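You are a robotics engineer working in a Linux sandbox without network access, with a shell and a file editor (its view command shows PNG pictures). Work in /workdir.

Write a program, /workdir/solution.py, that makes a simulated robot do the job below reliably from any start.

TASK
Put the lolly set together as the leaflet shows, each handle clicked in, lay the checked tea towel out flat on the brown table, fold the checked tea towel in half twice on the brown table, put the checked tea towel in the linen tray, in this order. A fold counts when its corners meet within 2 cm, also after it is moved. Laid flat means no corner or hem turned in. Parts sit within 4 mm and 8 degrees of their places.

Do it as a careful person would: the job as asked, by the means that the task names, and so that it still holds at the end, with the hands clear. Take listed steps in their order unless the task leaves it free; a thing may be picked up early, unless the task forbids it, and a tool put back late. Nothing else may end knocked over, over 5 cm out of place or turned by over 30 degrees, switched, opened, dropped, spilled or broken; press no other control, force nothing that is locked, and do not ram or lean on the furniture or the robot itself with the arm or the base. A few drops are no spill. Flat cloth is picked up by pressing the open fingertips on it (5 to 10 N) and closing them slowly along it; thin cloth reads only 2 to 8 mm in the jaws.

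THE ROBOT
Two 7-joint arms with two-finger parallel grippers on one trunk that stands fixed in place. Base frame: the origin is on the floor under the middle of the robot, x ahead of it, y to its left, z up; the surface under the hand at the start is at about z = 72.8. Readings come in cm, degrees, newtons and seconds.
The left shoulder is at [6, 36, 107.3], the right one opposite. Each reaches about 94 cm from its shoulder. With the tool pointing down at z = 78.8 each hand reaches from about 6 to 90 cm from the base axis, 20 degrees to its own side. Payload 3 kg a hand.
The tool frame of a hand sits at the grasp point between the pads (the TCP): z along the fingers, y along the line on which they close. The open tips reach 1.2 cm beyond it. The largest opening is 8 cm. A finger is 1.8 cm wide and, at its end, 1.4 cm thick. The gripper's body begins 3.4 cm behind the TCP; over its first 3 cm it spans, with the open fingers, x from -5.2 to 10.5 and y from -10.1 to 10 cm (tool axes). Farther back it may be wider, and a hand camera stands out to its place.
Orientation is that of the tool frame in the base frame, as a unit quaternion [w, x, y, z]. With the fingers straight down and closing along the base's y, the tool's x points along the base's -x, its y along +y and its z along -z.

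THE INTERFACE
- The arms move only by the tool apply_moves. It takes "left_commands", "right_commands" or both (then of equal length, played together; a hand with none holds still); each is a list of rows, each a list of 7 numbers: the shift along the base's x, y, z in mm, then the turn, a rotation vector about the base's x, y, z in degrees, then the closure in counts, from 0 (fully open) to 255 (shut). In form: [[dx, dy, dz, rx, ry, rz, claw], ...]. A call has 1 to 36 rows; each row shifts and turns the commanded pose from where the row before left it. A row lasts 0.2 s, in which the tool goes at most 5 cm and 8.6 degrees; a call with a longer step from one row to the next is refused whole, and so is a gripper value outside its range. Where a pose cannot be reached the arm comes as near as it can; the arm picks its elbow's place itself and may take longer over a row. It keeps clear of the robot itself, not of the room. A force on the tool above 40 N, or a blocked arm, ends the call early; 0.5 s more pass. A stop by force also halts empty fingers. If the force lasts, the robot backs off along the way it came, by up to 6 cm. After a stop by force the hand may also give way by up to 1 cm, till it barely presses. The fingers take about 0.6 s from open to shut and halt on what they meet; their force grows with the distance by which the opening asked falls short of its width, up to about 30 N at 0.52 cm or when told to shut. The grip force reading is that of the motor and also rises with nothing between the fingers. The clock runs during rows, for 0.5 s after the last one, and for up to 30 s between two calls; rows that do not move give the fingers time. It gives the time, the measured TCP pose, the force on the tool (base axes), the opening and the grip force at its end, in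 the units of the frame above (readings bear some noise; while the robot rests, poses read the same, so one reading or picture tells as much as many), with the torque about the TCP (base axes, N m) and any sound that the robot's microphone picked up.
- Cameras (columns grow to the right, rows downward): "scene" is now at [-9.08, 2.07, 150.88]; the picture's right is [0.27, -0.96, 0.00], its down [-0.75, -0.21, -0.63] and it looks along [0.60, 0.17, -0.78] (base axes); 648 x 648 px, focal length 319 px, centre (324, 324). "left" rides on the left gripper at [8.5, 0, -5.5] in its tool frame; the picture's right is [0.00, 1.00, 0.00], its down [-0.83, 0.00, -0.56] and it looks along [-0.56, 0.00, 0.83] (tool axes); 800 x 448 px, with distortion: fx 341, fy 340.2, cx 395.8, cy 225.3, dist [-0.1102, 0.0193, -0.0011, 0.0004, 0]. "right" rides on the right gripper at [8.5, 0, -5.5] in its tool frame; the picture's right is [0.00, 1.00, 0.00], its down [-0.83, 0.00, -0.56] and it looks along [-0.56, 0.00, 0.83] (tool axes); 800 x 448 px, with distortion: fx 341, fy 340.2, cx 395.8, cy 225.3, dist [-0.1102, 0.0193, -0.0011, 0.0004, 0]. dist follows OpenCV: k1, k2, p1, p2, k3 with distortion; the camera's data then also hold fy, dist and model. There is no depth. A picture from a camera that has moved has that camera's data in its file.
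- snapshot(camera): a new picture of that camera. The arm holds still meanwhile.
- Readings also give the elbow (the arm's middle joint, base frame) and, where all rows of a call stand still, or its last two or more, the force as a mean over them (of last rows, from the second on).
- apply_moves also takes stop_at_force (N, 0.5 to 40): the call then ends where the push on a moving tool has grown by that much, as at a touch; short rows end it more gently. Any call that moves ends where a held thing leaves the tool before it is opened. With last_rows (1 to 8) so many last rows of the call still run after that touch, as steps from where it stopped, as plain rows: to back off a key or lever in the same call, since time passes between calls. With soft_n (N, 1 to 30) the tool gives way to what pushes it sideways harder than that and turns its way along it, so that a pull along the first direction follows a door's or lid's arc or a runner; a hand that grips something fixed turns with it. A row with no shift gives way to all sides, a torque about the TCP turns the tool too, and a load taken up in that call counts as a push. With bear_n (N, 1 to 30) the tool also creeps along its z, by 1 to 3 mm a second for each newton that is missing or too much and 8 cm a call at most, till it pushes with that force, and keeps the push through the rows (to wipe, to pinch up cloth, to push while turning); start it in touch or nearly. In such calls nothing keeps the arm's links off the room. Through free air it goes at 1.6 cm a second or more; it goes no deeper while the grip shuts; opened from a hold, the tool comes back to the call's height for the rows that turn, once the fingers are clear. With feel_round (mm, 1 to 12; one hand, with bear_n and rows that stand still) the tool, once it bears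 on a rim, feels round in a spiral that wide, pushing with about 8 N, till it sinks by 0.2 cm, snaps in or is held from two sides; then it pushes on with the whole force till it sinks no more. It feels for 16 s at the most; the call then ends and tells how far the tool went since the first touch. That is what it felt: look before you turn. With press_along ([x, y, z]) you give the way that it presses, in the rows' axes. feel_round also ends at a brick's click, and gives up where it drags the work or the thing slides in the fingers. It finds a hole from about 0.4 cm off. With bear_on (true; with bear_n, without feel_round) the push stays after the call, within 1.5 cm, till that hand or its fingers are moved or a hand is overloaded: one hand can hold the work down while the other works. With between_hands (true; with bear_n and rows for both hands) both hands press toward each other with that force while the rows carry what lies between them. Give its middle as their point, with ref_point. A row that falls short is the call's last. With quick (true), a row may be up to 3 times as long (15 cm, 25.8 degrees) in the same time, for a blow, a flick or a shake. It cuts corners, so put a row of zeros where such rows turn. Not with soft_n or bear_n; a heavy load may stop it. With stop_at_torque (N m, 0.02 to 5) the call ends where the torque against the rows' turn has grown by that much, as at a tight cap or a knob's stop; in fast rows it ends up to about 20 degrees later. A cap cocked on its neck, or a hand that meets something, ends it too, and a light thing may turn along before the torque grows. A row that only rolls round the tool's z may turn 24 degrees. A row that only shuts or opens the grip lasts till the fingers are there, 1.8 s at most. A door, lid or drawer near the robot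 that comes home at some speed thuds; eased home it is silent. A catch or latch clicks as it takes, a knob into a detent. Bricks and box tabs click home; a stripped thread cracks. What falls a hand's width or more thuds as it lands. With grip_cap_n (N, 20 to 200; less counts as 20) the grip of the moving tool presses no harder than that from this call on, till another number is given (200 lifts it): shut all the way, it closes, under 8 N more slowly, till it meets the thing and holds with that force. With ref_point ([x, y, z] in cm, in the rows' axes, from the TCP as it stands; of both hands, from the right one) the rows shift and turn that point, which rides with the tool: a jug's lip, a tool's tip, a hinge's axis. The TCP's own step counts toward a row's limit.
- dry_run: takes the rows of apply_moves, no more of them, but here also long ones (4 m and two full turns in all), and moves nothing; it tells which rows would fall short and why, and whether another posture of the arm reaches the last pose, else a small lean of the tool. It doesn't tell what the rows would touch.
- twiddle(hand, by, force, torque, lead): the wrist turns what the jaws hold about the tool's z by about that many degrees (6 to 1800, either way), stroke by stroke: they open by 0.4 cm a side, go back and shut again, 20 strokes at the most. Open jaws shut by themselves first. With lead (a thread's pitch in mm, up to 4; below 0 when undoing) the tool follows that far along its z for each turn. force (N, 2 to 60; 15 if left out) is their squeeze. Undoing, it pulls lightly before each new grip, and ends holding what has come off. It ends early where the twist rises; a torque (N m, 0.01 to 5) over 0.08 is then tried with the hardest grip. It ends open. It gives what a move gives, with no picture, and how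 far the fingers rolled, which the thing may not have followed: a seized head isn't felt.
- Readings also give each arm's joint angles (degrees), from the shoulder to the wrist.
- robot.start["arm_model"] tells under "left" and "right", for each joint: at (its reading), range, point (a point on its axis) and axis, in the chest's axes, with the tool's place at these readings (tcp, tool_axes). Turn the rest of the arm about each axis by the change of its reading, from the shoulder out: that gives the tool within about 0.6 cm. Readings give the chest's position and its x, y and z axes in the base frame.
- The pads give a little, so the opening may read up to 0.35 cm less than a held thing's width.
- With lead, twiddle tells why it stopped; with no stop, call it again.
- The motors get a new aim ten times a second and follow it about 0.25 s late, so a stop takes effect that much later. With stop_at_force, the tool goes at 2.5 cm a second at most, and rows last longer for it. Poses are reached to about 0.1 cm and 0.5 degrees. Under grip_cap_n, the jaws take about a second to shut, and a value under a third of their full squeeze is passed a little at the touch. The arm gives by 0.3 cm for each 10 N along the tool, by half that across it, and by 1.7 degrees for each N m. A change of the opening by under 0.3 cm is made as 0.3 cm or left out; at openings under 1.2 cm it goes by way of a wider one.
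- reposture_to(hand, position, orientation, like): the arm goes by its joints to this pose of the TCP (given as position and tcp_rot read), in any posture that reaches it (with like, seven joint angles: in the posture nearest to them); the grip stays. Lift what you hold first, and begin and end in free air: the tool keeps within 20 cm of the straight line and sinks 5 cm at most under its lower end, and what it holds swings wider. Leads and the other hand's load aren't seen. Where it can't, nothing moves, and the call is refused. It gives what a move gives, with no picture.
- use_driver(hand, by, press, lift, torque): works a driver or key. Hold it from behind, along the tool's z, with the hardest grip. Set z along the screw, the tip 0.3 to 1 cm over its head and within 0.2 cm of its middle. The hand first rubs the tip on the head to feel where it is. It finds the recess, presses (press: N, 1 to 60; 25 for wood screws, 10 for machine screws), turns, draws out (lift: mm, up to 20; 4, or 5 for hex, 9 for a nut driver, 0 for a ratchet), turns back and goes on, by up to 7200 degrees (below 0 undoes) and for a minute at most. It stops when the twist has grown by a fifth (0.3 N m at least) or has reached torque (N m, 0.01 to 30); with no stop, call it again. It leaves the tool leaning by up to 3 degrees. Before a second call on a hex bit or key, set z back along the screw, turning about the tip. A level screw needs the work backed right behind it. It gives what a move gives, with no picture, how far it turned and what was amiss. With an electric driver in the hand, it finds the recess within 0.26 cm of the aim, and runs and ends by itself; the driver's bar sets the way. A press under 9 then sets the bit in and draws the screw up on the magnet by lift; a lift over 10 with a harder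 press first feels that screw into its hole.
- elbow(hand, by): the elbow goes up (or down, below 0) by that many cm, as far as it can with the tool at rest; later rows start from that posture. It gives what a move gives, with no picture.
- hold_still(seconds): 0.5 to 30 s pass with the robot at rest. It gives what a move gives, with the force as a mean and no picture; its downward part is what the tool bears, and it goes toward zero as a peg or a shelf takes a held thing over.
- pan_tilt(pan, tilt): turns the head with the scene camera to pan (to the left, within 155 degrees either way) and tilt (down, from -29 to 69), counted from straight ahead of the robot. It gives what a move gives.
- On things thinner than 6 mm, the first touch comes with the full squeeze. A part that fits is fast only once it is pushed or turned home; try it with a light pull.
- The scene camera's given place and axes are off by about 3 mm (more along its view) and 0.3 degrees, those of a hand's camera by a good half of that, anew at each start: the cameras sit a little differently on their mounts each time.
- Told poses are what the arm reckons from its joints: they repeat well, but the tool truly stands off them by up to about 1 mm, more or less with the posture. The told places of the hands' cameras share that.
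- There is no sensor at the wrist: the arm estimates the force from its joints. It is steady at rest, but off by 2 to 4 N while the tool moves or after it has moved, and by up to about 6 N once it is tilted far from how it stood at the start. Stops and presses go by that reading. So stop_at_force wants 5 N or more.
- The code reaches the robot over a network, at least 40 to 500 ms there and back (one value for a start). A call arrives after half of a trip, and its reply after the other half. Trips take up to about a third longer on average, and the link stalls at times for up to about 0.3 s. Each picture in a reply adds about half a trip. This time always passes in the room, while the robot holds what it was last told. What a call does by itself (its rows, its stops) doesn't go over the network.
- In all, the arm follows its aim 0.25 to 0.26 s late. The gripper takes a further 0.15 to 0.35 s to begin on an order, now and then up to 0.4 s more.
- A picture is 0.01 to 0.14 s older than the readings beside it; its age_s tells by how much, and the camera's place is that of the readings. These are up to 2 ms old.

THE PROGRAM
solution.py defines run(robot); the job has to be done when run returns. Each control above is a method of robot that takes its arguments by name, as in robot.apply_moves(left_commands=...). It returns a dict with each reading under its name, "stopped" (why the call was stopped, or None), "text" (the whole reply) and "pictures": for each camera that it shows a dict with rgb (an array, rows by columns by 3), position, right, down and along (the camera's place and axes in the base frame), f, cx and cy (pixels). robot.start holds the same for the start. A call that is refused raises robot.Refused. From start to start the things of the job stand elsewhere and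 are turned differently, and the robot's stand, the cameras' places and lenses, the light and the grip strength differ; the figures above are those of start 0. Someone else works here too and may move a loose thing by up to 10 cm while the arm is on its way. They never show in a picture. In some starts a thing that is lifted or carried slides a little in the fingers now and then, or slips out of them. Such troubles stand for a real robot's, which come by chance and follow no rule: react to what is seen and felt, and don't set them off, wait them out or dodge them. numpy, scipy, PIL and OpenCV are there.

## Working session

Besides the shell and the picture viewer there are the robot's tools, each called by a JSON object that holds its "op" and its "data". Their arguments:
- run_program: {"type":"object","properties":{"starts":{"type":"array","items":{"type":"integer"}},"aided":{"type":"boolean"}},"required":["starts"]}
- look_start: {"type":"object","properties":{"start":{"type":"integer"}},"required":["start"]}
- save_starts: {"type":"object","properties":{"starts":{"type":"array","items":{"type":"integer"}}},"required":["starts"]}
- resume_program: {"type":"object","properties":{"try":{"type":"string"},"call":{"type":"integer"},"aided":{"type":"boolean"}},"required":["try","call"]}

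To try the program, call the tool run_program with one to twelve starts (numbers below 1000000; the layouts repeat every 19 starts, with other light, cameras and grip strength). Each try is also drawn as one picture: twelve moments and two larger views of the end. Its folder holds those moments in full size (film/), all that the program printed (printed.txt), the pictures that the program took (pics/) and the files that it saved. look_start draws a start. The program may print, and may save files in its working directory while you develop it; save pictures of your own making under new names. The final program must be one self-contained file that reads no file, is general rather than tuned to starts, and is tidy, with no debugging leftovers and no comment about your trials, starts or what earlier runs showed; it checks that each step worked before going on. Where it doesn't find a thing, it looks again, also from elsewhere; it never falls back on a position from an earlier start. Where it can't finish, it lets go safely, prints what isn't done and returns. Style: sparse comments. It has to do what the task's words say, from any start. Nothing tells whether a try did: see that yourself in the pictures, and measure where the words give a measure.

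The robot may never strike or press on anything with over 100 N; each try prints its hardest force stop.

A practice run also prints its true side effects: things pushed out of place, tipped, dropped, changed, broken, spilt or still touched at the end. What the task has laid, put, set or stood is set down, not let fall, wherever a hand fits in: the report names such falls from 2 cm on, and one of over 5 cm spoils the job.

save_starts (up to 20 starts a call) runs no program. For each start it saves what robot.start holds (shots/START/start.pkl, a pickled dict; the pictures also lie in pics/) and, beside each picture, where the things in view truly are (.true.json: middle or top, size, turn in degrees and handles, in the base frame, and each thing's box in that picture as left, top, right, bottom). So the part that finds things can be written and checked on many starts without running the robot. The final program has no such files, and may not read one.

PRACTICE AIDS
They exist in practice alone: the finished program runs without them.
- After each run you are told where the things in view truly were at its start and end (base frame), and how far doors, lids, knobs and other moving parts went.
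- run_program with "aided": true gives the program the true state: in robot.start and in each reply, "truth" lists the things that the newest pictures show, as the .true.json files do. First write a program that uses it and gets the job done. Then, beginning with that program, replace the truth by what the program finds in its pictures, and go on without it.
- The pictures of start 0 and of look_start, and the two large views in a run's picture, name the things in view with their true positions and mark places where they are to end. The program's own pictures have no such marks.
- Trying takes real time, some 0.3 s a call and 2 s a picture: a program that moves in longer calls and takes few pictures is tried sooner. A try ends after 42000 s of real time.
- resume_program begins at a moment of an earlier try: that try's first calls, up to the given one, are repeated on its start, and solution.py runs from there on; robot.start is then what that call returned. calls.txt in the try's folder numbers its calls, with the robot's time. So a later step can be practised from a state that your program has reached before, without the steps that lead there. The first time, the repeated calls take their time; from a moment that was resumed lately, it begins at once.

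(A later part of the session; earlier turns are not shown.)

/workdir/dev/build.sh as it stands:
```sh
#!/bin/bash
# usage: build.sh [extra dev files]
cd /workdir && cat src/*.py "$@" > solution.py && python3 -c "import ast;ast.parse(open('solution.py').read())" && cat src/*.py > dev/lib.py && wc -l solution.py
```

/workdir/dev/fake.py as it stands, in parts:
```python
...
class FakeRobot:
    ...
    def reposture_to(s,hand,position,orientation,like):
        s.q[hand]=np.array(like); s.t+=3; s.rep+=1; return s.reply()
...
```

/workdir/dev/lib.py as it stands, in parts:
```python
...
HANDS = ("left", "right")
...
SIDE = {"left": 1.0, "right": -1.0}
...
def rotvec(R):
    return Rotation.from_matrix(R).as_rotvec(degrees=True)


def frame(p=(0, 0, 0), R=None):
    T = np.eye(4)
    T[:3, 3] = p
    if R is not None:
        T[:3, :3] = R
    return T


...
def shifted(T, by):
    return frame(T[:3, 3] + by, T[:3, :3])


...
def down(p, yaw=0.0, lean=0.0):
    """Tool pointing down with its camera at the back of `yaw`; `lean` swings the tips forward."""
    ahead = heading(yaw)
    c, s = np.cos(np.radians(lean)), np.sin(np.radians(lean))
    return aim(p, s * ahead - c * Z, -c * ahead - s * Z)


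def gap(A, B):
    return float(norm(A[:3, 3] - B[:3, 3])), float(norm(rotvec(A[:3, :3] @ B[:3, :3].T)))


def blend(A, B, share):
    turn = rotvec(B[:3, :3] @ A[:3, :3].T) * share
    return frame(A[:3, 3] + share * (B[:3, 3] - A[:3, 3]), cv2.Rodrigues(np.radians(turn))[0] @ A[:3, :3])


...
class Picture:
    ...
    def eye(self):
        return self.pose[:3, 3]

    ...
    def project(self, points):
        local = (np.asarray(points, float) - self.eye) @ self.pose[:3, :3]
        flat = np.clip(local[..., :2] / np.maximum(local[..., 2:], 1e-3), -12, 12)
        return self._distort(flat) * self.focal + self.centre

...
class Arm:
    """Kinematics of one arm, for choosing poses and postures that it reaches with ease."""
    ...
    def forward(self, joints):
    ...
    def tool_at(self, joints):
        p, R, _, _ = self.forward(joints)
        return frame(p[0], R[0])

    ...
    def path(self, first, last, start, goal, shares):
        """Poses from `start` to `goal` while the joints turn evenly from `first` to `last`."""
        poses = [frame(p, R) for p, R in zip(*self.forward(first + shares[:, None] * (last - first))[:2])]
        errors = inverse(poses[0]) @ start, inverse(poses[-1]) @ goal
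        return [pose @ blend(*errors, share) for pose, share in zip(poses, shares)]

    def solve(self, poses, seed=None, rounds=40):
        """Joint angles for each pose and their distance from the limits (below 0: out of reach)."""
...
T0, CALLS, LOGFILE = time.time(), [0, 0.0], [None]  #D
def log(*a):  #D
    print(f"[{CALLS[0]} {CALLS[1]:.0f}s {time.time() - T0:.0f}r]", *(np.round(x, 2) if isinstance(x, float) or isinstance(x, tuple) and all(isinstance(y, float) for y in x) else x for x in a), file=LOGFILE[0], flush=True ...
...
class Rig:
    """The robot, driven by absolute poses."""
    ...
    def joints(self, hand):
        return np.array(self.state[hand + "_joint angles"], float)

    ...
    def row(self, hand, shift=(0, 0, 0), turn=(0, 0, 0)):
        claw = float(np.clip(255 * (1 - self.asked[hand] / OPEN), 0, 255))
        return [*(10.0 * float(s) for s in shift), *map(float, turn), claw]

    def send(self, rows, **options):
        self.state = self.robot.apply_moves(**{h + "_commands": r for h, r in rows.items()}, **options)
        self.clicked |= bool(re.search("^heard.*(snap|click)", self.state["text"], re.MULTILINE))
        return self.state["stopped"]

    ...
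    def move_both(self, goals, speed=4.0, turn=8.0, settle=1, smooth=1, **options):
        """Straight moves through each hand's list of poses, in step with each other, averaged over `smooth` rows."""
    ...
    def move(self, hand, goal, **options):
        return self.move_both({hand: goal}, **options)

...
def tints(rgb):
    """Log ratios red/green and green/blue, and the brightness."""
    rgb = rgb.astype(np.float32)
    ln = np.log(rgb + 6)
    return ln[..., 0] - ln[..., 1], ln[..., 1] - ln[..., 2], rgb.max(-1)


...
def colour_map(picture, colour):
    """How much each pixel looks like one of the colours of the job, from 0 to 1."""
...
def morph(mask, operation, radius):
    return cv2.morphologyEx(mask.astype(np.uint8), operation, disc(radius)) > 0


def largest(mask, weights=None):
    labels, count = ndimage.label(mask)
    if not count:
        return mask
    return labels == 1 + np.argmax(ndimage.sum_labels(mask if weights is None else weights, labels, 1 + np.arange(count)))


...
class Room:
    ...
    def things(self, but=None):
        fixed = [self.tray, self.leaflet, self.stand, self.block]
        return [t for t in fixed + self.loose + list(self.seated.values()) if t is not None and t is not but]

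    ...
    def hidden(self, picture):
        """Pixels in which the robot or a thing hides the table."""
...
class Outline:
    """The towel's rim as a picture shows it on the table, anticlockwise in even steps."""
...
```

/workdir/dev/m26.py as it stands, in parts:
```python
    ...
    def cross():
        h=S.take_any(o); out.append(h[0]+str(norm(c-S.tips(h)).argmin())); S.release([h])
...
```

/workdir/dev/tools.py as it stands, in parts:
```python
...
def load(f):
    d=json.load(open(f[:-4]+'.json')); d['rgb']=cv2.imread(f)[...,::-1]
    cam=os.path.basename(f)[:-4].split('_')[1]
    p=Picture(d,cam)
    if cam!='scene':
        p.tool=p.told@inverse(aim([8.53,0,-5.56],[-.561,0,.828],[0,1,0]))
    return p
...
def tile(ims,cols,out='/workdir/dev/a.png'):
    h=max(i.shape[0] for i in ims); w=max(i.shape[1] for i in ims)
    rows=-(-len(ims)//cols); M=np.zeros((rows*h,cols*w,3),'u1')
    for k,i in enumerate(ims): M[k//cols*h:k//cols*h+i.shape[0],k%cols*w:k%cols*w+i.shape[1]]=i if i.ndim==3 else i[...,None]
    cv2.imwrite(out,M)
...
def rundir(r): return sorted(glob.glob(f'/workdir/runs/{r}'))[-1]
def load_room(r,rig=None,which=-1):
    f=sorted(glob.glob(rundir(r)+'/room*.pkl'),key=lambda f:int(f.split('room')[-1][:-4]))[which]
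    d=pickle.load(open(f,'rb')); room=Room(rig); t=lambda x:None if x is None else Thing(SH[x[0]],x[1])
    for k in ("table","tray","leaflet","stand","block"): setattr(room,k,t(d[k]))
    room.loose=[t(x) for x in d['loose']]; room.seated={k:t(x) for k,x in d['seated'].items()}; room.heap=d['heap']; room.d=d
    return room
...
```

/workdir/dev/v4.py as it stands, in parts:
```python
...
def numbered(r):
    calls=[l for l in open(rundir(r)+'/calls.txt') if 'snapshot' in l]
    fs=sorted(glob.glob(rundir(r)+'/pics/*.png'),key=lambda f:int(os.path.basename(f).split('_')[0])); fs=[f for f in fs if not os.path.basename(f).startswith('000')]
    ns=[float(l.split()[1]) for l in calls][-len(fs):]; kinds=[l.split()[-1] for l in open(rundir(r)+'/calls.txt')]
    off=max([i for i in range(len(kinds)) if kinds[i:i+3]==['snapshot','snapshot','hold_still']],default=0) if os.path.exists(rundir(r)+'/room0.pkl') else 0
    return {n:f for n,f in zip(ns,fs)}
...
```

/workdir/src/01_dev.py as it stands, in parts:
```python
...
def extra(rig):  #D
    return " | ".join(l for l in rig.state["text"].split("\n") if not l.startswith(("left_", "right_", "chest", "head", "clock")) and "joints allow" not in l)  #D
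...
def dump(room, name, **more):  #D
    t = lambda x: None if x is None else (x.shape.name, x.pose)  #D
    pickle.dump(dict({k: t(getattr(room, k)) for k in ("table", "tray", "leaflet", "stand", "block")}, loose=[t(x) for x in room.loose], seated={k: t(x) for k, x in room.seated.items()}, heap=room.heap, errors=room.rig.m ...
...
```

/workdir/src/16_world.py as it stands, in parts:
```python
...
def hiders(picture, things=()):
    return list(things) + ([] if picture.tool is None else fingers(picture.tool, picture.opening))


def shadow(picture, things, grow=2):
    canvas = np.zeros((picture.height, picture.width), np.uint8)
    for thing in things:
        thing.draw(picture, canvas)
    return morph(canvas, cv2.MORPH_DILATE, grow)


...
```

View /workdir/dev/a.png

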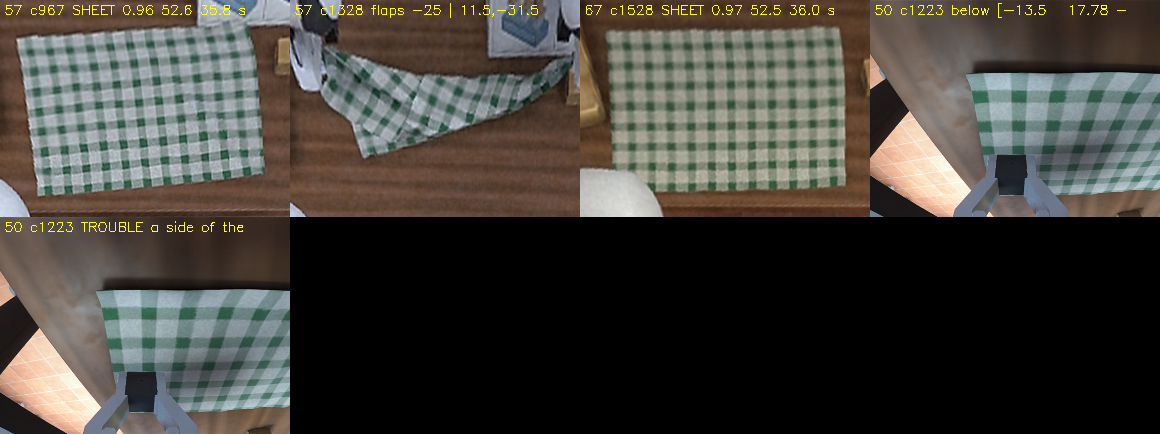

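```bash
cd /workdir/dev && cat > v11.py <<'EOF'
# v11.py RUN:call:camera ... : the outline in the last such picture up to a logged call
from v4 import *
ims=[]
for a in sys.argv[1:]:
    r,n,cam=a.split(':'); room=load_room(r); num=numbered(r); room.hidden=lambda p:shadow(p,hiders(p,room.things(room.tray)),3)
    l=next(l for l in open(rundir(r)+'/log.txt') if l.startswith('[%s '%n)); t=float(l.split()[1][:-1])+.5*('.' not in l.split()[1])+.01
    p=load(num[max(k for k in num if k<=t and cam in num[k])]); p.table=room.table
    o=Outline(room,p); im=np.ascontiguousarray(p.rgb[...,::-1]).astype(np.uint8).copy(); h=room.hidden(p); im[h]=im[h]*[1,.7,.7]
    for q in p.project(o.points): cv2.circle(im,(int(q[0]),int(q[1])),1,(0,255,255),-1)
    for q in p.project(o.hems): cv2.circle(im,(int(q[0]),int(q[1])),2,(0,0,255),-1)
    ims.append(cv2.resize(im,(560,314),interpolation=cv2.INTER_AREA))
tile(ims,2)
EOF
python3 v11.py 115_start50:556:left 115_start57:463:right 115_start57:463:left 115_start67:642:left && echo ok; grep -n "LEAFLET" ../src/*.py | cut -c1-190; sed -n '/^def colour_map/,/^def /p' ../src/10_vision.py; sed -n '/^def find_leaflet/,/^def /p' ../src/16_world.py
```

```text
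ok
../src/12_models.py:23:LEAFLET = Shape("leaflet", "pale", [Hull([(x, y, z) for x, z in ((-9.65, 0), (9.65, 0), (5.3, 26.4)) for y in (-21, 21)])], grain=2.0)
../src/16_world.py:100:    leaflet = Thing(LEAFLET, aim(last - 21 * along + 9.65 * np.cross(along, Z), Z, np.cross(along, Z)))
../src/16_world.py:154:    taken = shadow(picture, [t for t in known if t.shape.colour == colour or t.shape is LEAFLET], 1)
def colour_map(picture, colour):
    """How much each pixel looks like one of the colours of the job, from 0 to 1."""
    if colour not in picture.cache:
        a, b, light = tints(cv2.GaussianBlur(picture.rgb, (0, 0), 0.6))
        a0, b0, light0 = tints(backdrop(picture.rgb))
        da, db, lighter = a - a0, b - b0, np.log((light + 6) / (light0 + 6))
        grey = ramp((a + b) / (a0 + b0), 0.62, 0.36) * ramp(light, 25, 45)
        deep = ramp(da + db + 0.4 * np.maximum(lighter, 0), 0.28, 0.5) * ramp(da, 0.02, 0.1) * ramp(light, 30, 55)
        washed_out = ramp(lighter, 0.19, 0.29) * ramp(da - 0.35 * db, -0.075, -0.04) * ramp(light, 150, 180)
        glaring = ramp(light, 235, 250) * ramp(lighter, 0.08, 0.15) * ramp(b, 0.03, 0.07)
        top, floor = background(picture)
        picture.cache.update(
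            orange=np.max([deep * ramp(db - da - 0.25 * floor, -0.33, -0.26), washed_out * ramp(db - da, -0.08, -0.01),
                           glaring * top], 0),
            blue=ramp(a + b, -0.2, -0.45) * ramp(b, 0.0, -0.12),
            green=ramp(a, 0.05, -0.2) * ramp(b + 0.5 * a, 0.2, 0.4),
            pale=grey * ramp(a + b, -0.6, -0.35) * ramp(b - a, 0.3, 0.18),
            check=ramp(b - a, 0.12, 0.2) * ramp(a, -0.04, -0.09) * ramp(b + a, 0.25, 0.15) * ramp(b, -0.06, -0.01),
            cloth=grey * ramp(b, -0.2, -0.12) * ramp(b, 0.5, 0.4),
            wood=ramp(db - da, 0.07, 0.13) * ramp(da, 0.12, 0.05) * ramp(db, -0.06, -0.01) * ramp(da, -0.35, -0.25),
            brown=brownness(a, b),
            black=ramp(light / np.median(light[-150:, 250:-250]), 0.7, 0.45))
    return picture.cache[colour]


# ---------------------------------------------------------------- shapes

class Hull:
    """A convex solid."""

    def __init__(self, corners):
        self.corners = np.asarray(corners, float)
        hull = ConvexHull(self.corners)
        self.planes, face = np.unique(hull.equations.round(6), axis=0, return_inverse=True)
        face = face.ravel()
        edges = [(*np.delete(hull.simplices[i], k), face[i], face[j])
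                 for i, near in enumerate(hull.neighbors) for k, j in enumerate(near) if face[i] < face[j]]
        self.edges, self.faces = np.hsplit(np.array(edges), 2)

    def distance(self, points):
        """Signed distance, which near edges errs on the short side."""
        return (points @ self.planes[:, :3].T + self.planes[:, 3]).max(-1)

    def entry(self, eye, points, grow):
        """Where the line from the eye (0) through each point (1) enters the solid; inf if it misses."""
        height = self.planes[:, :3] @ eye + self.planes[:, 3] - grow
        rate = (points - eye) @ self.planes[:, :3].T
        cut = -height / np.where(np.abs(rate) < 1e-9, 1e-9, rate)
        near, far = np.where(rate < 0, cut, -np.inf).max(1), np.where(rate >= 0, cut, np.inf).min(1)
        return np.where((near < far) & (far > 0), near, np.inf)

    def outline(self, eye, spacing):
        """Points on the silhouette and the outward direction at each."""
        facing = self.planes[:, :3] @ eye + self.planes[:, 3] > 0
        a, b = self.corners[self.edges[facing[self.faces[:, 0]] != facing[self.faces[:, 1]]].T]
        outward = unit(np.cross(b - a, a - eye))
        outward *= np.sign(((a - self.corners.mean(0)) * outward).sum(1, keepdims=True))
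        counts = np.maximum(1, np.round(norm(np.cross(b - a, unit(a - eye))) / spacing)).astype(int)
        edge = np.repeat(np.arange(len(a)), counts)
        share = (np.arange(len(edge)) - (np.cumsum(counts) - counts)[edge] + 0.5) / counts[edge]
        return a[edge] + share[:, None] * (b - a)[edge], outward[edge]


def box(low, high):
def find_leaflet(picture, table):
    plan = Plan(table.pose, (25, 66), (-64, 64), 0.5)
    covered = (plan.lay(picture, colour_map(picture, "pale")) > 0.5) & ~(plan.lay(picture, towel_map(picture)) > 0.5)
    sheet = largest(morph(morph(covered, cv2.MORPH_CLOSE, 1), cv2.MORPH_OPEN, 1))
    lines = np.flatnonzero(sheet.any(1))
    if len(lines) < 40:
        return None
    foot = plan.place(np.column_stack([sheet[lines].argmax(1), lines]))
    on_line = max((np.abs((foot - a) @ np.cross(unit(b - a), Z)) < 0.6 for a, b in zip(foot, foot[25:])), key=np.sum)
    first, last = foot[on_line][[0, -1]]
    along = unit(last - first)
    leaflet = Thing(LEAFLET, aim(last - 21 * along + 9.65 * np.cross(along, Z), Z, np.cross(along, Z)))
    fit(leaflet, [(picture, ())], (1, 1, 0, 0, 0, 2), reaches=(5, 3))
    return leaflet


def find_heap(picture, table):
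```

View /workdir/dev/a.png

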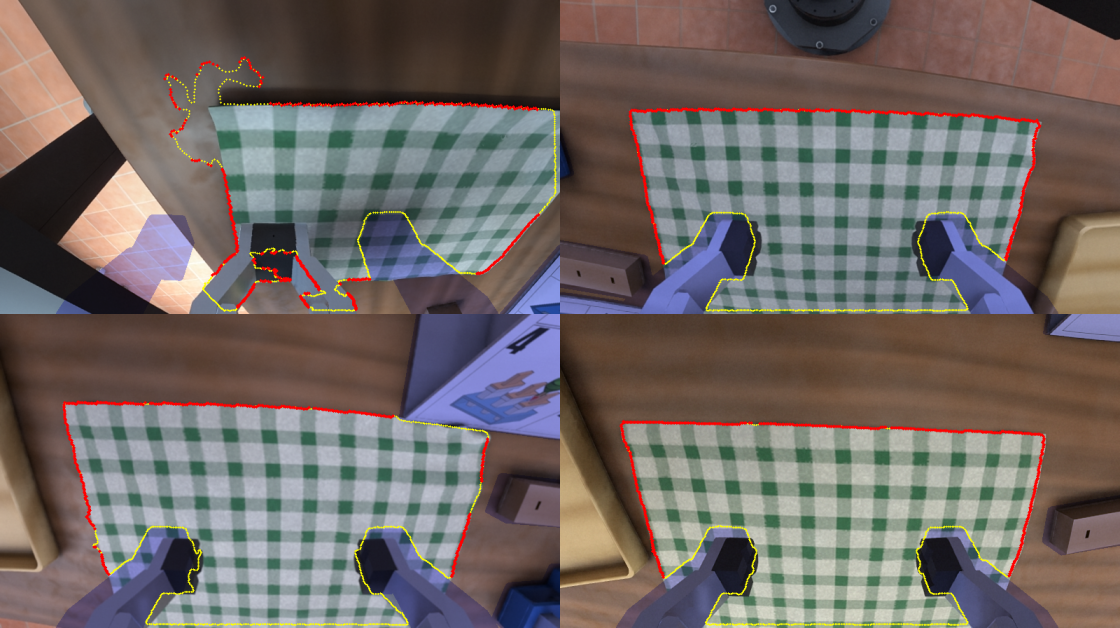

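```bash
cd /workdir && cat > dev/x_post.py <<'EOF'
def run(robot):
    LOGFILE[0] = open("log.txt", "w")
    rig = Rig(robot); h = "right"; arm = rig.arms[h]; data = []
    rig.move_both({x: down([42, 50 * SIDE[x], 121], 0, 20) for x in HANDS})
    def rep(pose, q):
        x, y, z, w = Rotation.from_matrix(pose[:3, :3]).as_quat().tolist(); t = rig.state["clock"]; r = time.time()
        try:
            rig.state = robot.reposture_to(hand=h, position=pose[:3, 3].tolist(), orientation=[w, x, y, z], like=list(map(float, q)))
            log("rep", np.round(q), rig.joints(h).round(), round(rig.state["clock"] - t, 1), round(time.time() - r, 1), extra(rig)[:150])
        except robot.Refused as e: log("refused", np.round(q), str(e)[:300])
    for p, yaw, lean in (([55, 0, 110], 60, 0), ([35, 0, 110], 90, 0), ([72, -10, 110], 90, 0), ([30, -28, 108], 90, 0), ([75, -25, 110], 45, 25), ([55, -5, 135], 90, 10), ([55, -50, 110], 90, 0), ([42, -50, 121], 0, 20), ([40, 5, 110], 45, 0), ([42, -50, 121], 0, 20)):
        q0, p0 = rig.joints(h), rig.pose(h); t = rig.state["clock"]
        rig.move(h, down(p, yaw, lean)); q1 = rig.joints(h); data.append((q0, p0, q1, rig.pose(h), rig.state["clock"] - t))
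        log(p, q1.round())
    rig.send({h: [rig.row(h)] * 10}); log("still", rig.joints(h).round())
    pose = rig.pose(h); q = arm.solve(pose)[0][0]
    rep(pose, q); rep(pose, q + [-15, 0, 15, 0, 0, 0, 0]); rep(pose, q)
    for bad in ([-80, 57, 100, 126, -93, 48, -204], [-48, 18, 68, 97, 158, -28, -36]):
        pose = arm.tool_at(np.array(bad, float))
        rep(shifted(pose, 15 * Z), bad); rig.move(h, pose); log("at", rig.joints(h).round())
        q = arm.solve(pose)[0][0]; path = arm.forward(np.linspace(rig.joints(h), q, 11))[0]; log("sink", (path - path[0]).min(0), (path - path[0]).max(0))
        rep(rig.pose(h), q)
        rig.state = robot.elbow(hand=h, by=40.0); log("elbow", rig.joints(h).round(), extra(rig)[:150])
        rep(shifted(rig.pose(h), 12 * Z), q)
    pickle.dump((data, {k: v for k, v in robot.start.items() if k != "pictures"}), open("post.pkl", "wb"))
EOF
dev/build.sh dev/x_post.py
```

```text
2907 solution.py
```

{"op": "run_program", "data": {"starts": [0], "aided": true}}

```text
start 0: the program ran to its end; ended at 59 s after 27 calls; force stops 0; side effects: none; picture: runs/116_start0/film.png
truly, at the start (base frame, cm): 
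truly, at the end (base frame, cm):
```

```bash
cd /workdir && cut -d']' -f2- runs/116_start0/log.txt | sed 's/\. / /g; s/  */ /g' | cut -c1-330; sed -n '/^class FakeRobot/,/^def /p' dev/fake.py
```

```text
 [55, 0, 110] [ 26 9 11 102 -2 68 -22.]
 [35, 0, 110] [ 33 -17 17 132 5 64 -44.]
 [72, -10, 110] [ 20 30 2 72 -1 79 -68.]
 [30, -28, 108] [ 18 -59 -0 164 0 75 -72.]
 [75, -25, 110] [ 14 16 -8 99 25 48 -53.]
 [55, -5, 135] [ 26 7 4 70 8 98 -59.]
 [55, -50, 110] [ 5 -8 -20 123 -3 65 -104.]
 [42, -50, 121] [-14 -44 -8 143 1 62 -21.]
 [40, 5, 110] [ 12 -5 38 119 3 65 3.]
 [42, -50, 121] [-13 -44 -9 143 1 62 -21.]
 still [-13 -44 -9 143 1 62 -21.]
 rep [-23 -43 -1 143 8 62 -27.] [-23 -43 -1 143 8 62 -27.] 1.1 0.6 
 rep [-38 -43 14 143 8 62 -27.] [-34 -43 7 142 16 64 -33.] 1.0 0.6 
 rep [-23 -43 -1 143 8 62 -27.] [-24 -43 -0 143 9 62 -27.] 1.1 0.6 
 rep [ -80 57 100 126 -93 48 -204] [-85 -55 66 114 76 59 58.] 2.8 1.8 
 at [-85 -57 80 126 92 47 46.]
 sink [-5.55 -4.19 -0.04] [ 0.05 1.22 17.03]
 rep [ 5 -2 2 134 -3 5 104.] [ 3 -2 4 134 -1 5 102.] 3.3 2.1 
 elbow [ 3 -2 4 134 -2 5 102.] right hand out of reach, approached as far as the arm can: row 1
 rep [ 5 -2 2 134 -3 5 104.] [-13 -11 20 124 8 23 95.] 1.3 0.8 
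 rep [-48 18 68 97 158 -28 -36] [-62 -28 60 114 57 41 92.] 2.1 1.2 
 at [-62 -16 72 127 68 19 76.]
 sink [-0.69 -0.58 -0.04] [0 0.06 3.58]
 rep [ 15 -5 -1 131 39 7 95.] [ 12 -5 2 131 40 8 94.] 3.0 1.8 
 elbow [ 12 -5 2 131 40 8 94.] right hand out of reach, approached as far as the arm can: row 1
 rep [ 15 -5 -1 131 39 7 95.] [ -2 -12 12 121 24 24 110.] 1.4 0.7 
class FakeRobot:
    class Refused(Exception): pass
    def __init__(s,st):
        s.start=pickle.load(open(f'/workdir/shots/{st}/start.pkl','rb')); s.arms={h:Arm(s.start,h) for h in HANDS}
        s.q={h:np.array(s.start[h+'_joint angles']) for h in HANDS}; s.T={h:read_pose(s.start,h) for h in HANDS}; s.w={h:8 for h in HANDS}; s.t=0; s.floor={h:0 for h in HANDS}; s.rep=0
    def snapshot(s,camera): return s.start
    def reply(s):
        r=dict(stopped=None,text='',clock=s.t); lib.CALLS[1]=s.t
        for h in HANDS:
            x,y,z,w=Rotation.from_matrix(s.T[h][:3,:3]).as_quat()
            r.update({h+'_position':s.T[h][:3,3],h+'_tcp_rot':[w,x,y,z],h+'_gripper_width':max(s.w[h],s.floor[h]),h+'_wrist_force':[0,0,0],h+'_finger_force':20,h+'_joint angles':s.q[h]})
        return r
    def apply_moves(s,**k):
        for h in HANDS:
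            for r in k.get(h+'_commands',[]):
                n=len(k[h+'_commands'])
                s.T[h]=frame(s.T[h][:3,3]+np.array(r[:3])/10,cv2.Rodrigues(np.radians(r[3:6]))[0]@s.T[h][:3,:3]); s.w[h]=8*(1-r[6]/255)
                q,sl=s.arms[h].solve(s.T[h],s.q[h],rounds=8); s.q[h]=q[0]
        s.t+=.2*n+.8; return s.reply()
    def reposture_to(s,hand,position,orientation,like):
        s.q[hand]=np.array(like); s.t+=3; s.rep+=1; return s.reply()
    def hold_still(s,seconds): return s.reply()
def fake_room(st):
```

```bash
cd /workdir && python3 - <<'EOF'
import glob,re
for f in sorted(glob.glob('runs/115_start*/log.txt')):
    last={};prev=False;cor=''
    for l in open(f):
        w=l.split()
        if '] corner' in l: cor=l.split(']')[2].split()[0]
        if '] pinch' in l and w[5]=='w': last[w[4][0]]=cor+re.findall(r'\(\d+, \d+\)',l)[0]
        if 'SHORT' in l and not prev and 'stretched' not in l and 'its end' in l:
            print(f[14:16],w[0],last,re.sub(r'\. *',' ',' '.join(re.findall(r'\[[^\[\]]{25,}\]',l))),re.findall(r'joint [\d, ]+',l))
        prev='SHORT' in l or 'TROUBLE' in l and prev
EOF
grep -h SHORT runs/115_start*/log.txt | grep -v -e stretched -e "its end" | cut -d']' -f2- | cut -c1-170 | head -8; grep -h SHORT runs/115_start*/log.txt | grep -c stretched
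```

```text
40 [545 {'r': '-45(0, 180)', 'l': '-115(0, 0)'} [-11 9 19 104 -3 68 -80 ] [ -80 57 100 126 -93 48 -208 ] ['joint 7 ']
40 [609 {'r': '160(0, 180)', 'l': '-11(0, 0)'} [  6 7 5 100 -0 73 -33 ] [-48 18 68 97 163 -33 -36 ] ['joint 5, 6 ']
44 [496 {'r': '114(0, 0)', 'l': '58(0, 180)'} [ -76 -12 67 126 -164 -33 -72 ] [  9 24 28 96 -14 58 -65 ] ['joint 5, 6 ']
45 [696 {'l': '-136(35, 0)', 'r': '-52(0, 180)'} [ 18 18 -5 94 2 60 -88 ] [ -89 66 107 131 -88 65 -209 ] ['joint 7 ']
56 [487 {'l': '-101(0, 0)', 'r': '-49(0, 180)'} [  4 32 19 72 -10 78 -72 ] [ -95 35 91 125 -90 24 -208 ] ['joint 7 ']
67 [523 {'l': '62(0, 180)', 'r': '103(0, 0)'} [-135 99 103 152 -41 124 -209 ] [  9 -13 36 149 12 42 -70 ] ['joint 2, 7 ']
67 [704 {'l': '65(0, 180)', 'r': '100(12, 0)'} [-135 99 103 152 -41 124 -209 ] [ 20 -12 25 149 8 42 -67 ] ['joint 2, 7 ']
   SHORT 0 3 [41.2 15.3] [ -9.  -2.  44.  99.   4.  67. -50.] 
   SHORT 0 3 [52.7 21. ] [  0.  24.  61.  63. -25.  83. -31.] stops so far: 3, the hardest at 50 N
   SHORT 1 3 [23.5  2.1] [  4.   7.  24. 112.  -3.  60. -64.] stops so far: 4, the hardest at 40 N
   SHORT 1 3 [30.4  5.4] [ -5.  13.  38. 100.  -7.  64. -62.] 
   SHORT 0 3 [49.3 32.8] [ 17.  24.  29.  60. -13.  66. -36.] 
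   SHORT 1 3 [23.9  7.9] [ -9.  12.  36. 110.  -7.  52. -50.] stops so far: 2, the hardest at 52 N
   SHORT 1 3 [18.2  5.2] [  0.  26.  39. 103. -18.  53. -60.] 
   SHORT 0 3 [49.5 31.5] [ 40.  26.  18.  57.  -8.  66. -51.] 
22
```

```bash
cd /workdir/dev && cat > t23.py <<'EOF'
from lib import *
data,start=pickle.load(open('../runs/116_start0/post.pkl','rb')); arm=Arm(start,'right')
def jac(q):
    p,R,pts,ax=arm.forward(q); return np.concatenate([np.cross(ax,p[:,None]-pts)/40,ax],2)[0].T,frame(p[0],R[0])
def sim(q,p0,p1,T,g,ref):
    n=int(np.ceil(max(np.divide(gap(p0,p1),(4,8)))))*2; q=q.copy()
    for k in range(int(T*10)-5):
        goal=blend(p0,p1,min((k+1)/n,1))
        for it in range(2):
            J,P=jac(q); e=np.r_[(goal[:3,3]-P[:3,3])/40,np.radians(rotvec(goal[:3,:3]@P[:3,:3].T))]; Ji=np.linalg.pinv(J)
            q+=np.degrees(Ji@e)+(np.eye(7)-Ji@J)@(g*(ref-q))*(it==0)
    return q
for name,ref in (('start',arm.zero),('rest',arm.rest),('mid',(arm.low+arm.high)/2)):
  for w in ([1]*7,[1,1,1,1,1,1,0]):
    for g in (0,.01,.03,.1,.4):
        e=np.array([(sim(q0,p0,p1,T,g*np.array(w),ref)-q1)[2] for q0,p0,q1,p1,T in data]); print(name,w[-1],g,e.round(),round(np.abs(e).mean(),1)) if g or name=='start' and w[-1] else 0
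EOF
python3 t23.py | sed 's/\. / /g; s/  */ /g' | sort -k15 -n | awk '{print $NF, $0}' | sort -n | head -8
```

```text
0.8 start 1 0 [-1 -0 2 -0 -0 -1 -1 1 1 0.] 0.8
1.4 rest 1 0.01 [ 1 0 4 -0 1 2 1 1 -3 -2.] 1.4
1.4 start 0 0.01 [ 0 0 3 1 2 1 1 2 -4 -2.] 1.4
1.5 mid 1 0.01 [3 1 3 1 2 2 1 2 0 0.] 1.5
1.7 start 1 0.01 [-1 -0 3 -1 -0 1 -1 -0 -6 -3.] 1.7
1.8 mid 0 0.01 [ 2 1 3 1 3 1 2 2 -2 -1.] 1.8
1.8 rest 0 0.01 [ 2 1 3 1 3 2 2 2 -2 -1.] 1.8
3.4 start 0 0.03 [ 2 1 3 1 4 3 3 1 -10 -5.] 3.4
```

```bash
cd /workdir && sed -n '/    def meet/,/^$/p' src/22_lolly.py | grep -v '#D'; grep -n "rim_distance\|reposture(\|unwind\|ROLL_ROOM\|roll_room\|\.drift(" src/*.py | grep -v "#D" | cut -c1-140; sed -n '/^def down/,/^$/p;/^def tints/,/^$/p;/^def hiders/,/^$/p;/^def tightness/,/^$/p' src/*.py; cd dev; cat > t24.py <<'EOF'
from v4 import *
import random
def st(p,pts=None):
    a,b,l=tints(cv2.GaussianBlur(p.rgb,(0,0),.6)); s=colour_map(p,'check')>.5; c=colour_map(p,'cloth')>.5
    core=ndimage.binary_fill_holes(morph(s,cv2.MORPH_CLOSE,3))&~s&c
    if core.sum()<50: return 'none'
    f=lambda m:'a %s b %s l %s'%(np.percentile(a[m],[5,50,95]),np.percentile(b[m],[5,50,95]),np.percentile(l[m],[5,50,95]).round())
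    if pts: m=np.zeros_like(c); m[pts]=1; return f(core)+' GLARE '+f(m&c)
    return f(core)+' rest '+f(largest(c|s,s+.001)&~s&~core)[:20]
r='115_start50'; num=numbered(r); room=load_room(r); p=load(num[max(k for k in num if k<=1223.5 and 'left' in num[k])]); p.table=room.table; print(st(p,np.s_[80:230,240:295]))
random.seed(1)
for r in ['115_start%d'%s for s in (39,40,42,43,44,45,52,56,57,67)]:
    num=numbered(r); room=load_room(r); t=[float(l.split()[1][:-1])+.5 for l in open(rundir(r)+'/log.txt') if '] corner' in l]; t=random.choice(t)
    p=load(num[max(k for k in num if k<=t)]); p.table=room.table; print(r[-2:],st(p))
EOF
python3 t24.py | sed 's/  */ /g'
```

```text
    def meeting(self, giver, shape, holds):
        """A pose of the part, low over the middle of the table, at which both hands reach their holds with ease."""
        room, rig = self.room, self.rig
        spots, rim, free = room.free_spots((44, 78), (-26, 24))
        ground = (0.45 * np.maximum(20 - rim, 0) + 0.35 * np.maximum(8 - free, 0) + 0.05 * norm(spots[:, :2] - [56, 0])
                  + 0.05 * norm((spots - rig.place(giver))[:, :2]))
        left, right = holds["left"][:3, 2], holds["right"][:3, 2]
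        level = aim((0, 0, 0), -Z, Y)[:3, :3] @ aim((0, 0, 0), right + left + 1e-3, right - left)[:3, :3].T
        body = skin_of([p for h in HANDS for back in (0, 5, 10) for p in hand_parts(backed(holds[h], back), 5.0)])
        body = 1.5 * np.unique(np.round((np.vstack([body, shape.skin]) - shape.middle) / 1.5), axis=0)
        relief, poses, costs = room.relief(), [], []
        for yaw, pitch, roll in itertools.product((0, 20, -20, 40, -40), (0, 18, -18, 36), (0, 15, -15)):
            R = rot(Z, yaw) @ rot(Y, -pitch) @ rot(X, roll) @ level
            low = (body @ R.T)[body @ R[2] < 9]
            heights = (relief(spots[:, None] + low) - low[:, 2]).max(1)
            here = ground + heights + 0.02 * (abs(yaw) + abs(pitch) + abs(roll))
            for _ in range(5):
                k = here.argmin()
                poses.append(frame(spots[k] + heights[k] * Z - R @ shape.middle, R))
                costs.append(here[k])
                here[norm(spots - spots[k]) < 9] = np.inf
        costs, joints, withdrawn = np.array(costs), {}, {}
        for hand in HANDS:
            tools = [pose @ holds[hand] for pose in poses]
            joints[hand], slack = rig.arms[hand].solve(tools)
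            withdrawn[hand], spare = rig.arms[hand].solve([backed(t, 13) for t in tools], joints[hand])
            slack = np.minimum(slack, spare)
            costs += np.where(slack < 8, np.inf, 0.3 * np.maximum(22 - slack, 0))
            costs += 0.01 * np.abs(joints[hand] - rig.joints(hand)).max(1)
        points = room.obstacles()
        for k in np.argsort(costs)[:np.isfinite(costs).sum()]:
            chosen = {h: joints[h][k] for h in HANDS}
            if min(room.room_between(chosen), *(room.arm_room(h, q[h][k], points) for h in HANDS for q in (joints, withdrawn))) > 2:
                return poses[k], chosen
        raise Failure("the hands find no place to meet")

src/00_core.py:234:    def roll_room(self, joints):
src/05_rig.py:102:            if not stopped and (norm(self.drift(hand, joints[-1])).max() > 9 or not self.is_at(hand, poses[-1])):
src/05_rig.py:111:        rise = self.drift(hand, joints)[3, 2]
src/05_rig.py:113:            self.reposture(hand, pose, joints)
src/05_rig.py:117:    def unwind(self, hands=HANDS):
src/05_rig.py:130:    def reposture(self, hand, goal, joints=None):
src/18_room.py:69:            risk = load[:, 2] + (0.7 * np.maximum(18 - self.rim_distance(load), 0) if hand in self.carried else 0)
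src/18_room.py:146:                    self.rig.reposture(hand, goal)
src/18_room.py:169:                        rig.reposture(hand, shifted(way[-1], 10 * Z))
src/18_room.py:280:    def rim_distance(self, points):
src/18_room.py:288:        return spots, self.rim_distance(spots), taken.query(spots[:, :2])[0]
src/22_lolly.py:111:            if free > now + 2 and room.rim_distance(there).min() > 2.5:
src/32_towel.py:21:    ROLL_ROOM = 80
src/32_towel.py:82:                cost = abs(lean) / 40 + turn / 900 + max(20 - spare, 0) / 20 + max(self.ROLL_ROOM - arm.roll_room(q), 0) 
src/32_towel.py:198:            rig.unwind(ways)
src/32_towel.py:335:        self.rig.unwind([hand])
src/33_flat.py:4:    ROLL_ROOM = 20
src/34_fold.py:4:    ROLL_ROOM = 20
src/34_fold.py:45:            place = shifted(place, (ahead - room.rim_distance(apply(place, HALF)).min()) * room.rim[:3, 0])
src/35_rim.py:82:            rig.unwind()
src/35_rim.py:159:            overhang = max(-room.rim_distance(apply(pose, TRAY.corners)).min(), 0)
def down(p, yaw=0.0, lean=0.0):
    """Tool pointing down with its camera at the back of `yaw`; `lean` swings the tips forward."""
    ahead = heading(yaw)
    c, s = np.cos(np.radians(lean)), np.sin(np.radians(lean))
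    return aim(p, s * ahead - c * Z, -c * ahead - s * Z)

def tints(rgb):
    """Log ratios red/green and green/blue, and the brightness."""
    rgb = rgb.astype(np.float32)
    ln = np.log(rgb + 6)
    return ln[..., 0] - ln[..., 1], ln[..., 1] - ln[..., 2], rgb.max(-1)

def hiders(picture, things=()):
    return list(things) + ([] if picture.tool is None else fingers(picture.tool, picture.opening))

def tightness(room, enough):
    return np.inf if room < 0.12 else 2 * max(1 - room / enough, 0) ** 2

a [-0.18 -0.11 -0.09] b [-0.05 -0.03 0. ] l [120. 153. 187.] GLARE a [0. 0.04 0.06] b [0. 0.03 0.04] l [104. 119. 145.]
39 a [-0.11 -0.07 -0.06] b [0.04 0.07 0.1 ] l [109. 142. 200.] rest a [-0.07 -0.01 0.04
40 a [-0.07 -0.05 -0.01] b [0.06 0.1 0.12] l [126. 142. 157.] rest a [0. 0.04 0.07] b
42 none
43 a [-0.09 -0.07 -0.04] b [0.06 0.09 0.15] l [ 74. 103. 129.] rest a [-0.08 -0.01 0.04
44 a [-0.13 -0.1 -0.05] b [0.01 0.04 0.1 ] l [ 45. 101. 145.] rest a [-0.11 -0.04 0.04
45 a [-0.07 -0.06 -0.05] b [0.09 0.11 0.13] l [ 88. 94. 101.] rest a [-0.06 -0.02 0.03
52 a [-0.09 -0.07 -0.05] b [0.07 0.09 0.11] l [100. 116. 141.] rest a [-0.06 0.01 0.06
56 none
57 a [-0.18 -0.16 -0.13] b [-0.02 -0.01 0. ] l [104. 131. 149.] rest a [-0.14 -0.08 -0.04
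67 a [-0.07 -0.06 0.01] b [0.05 0.09 0.12] l [105. 122. 156.] rest a [-0.06 0. 0.02
```

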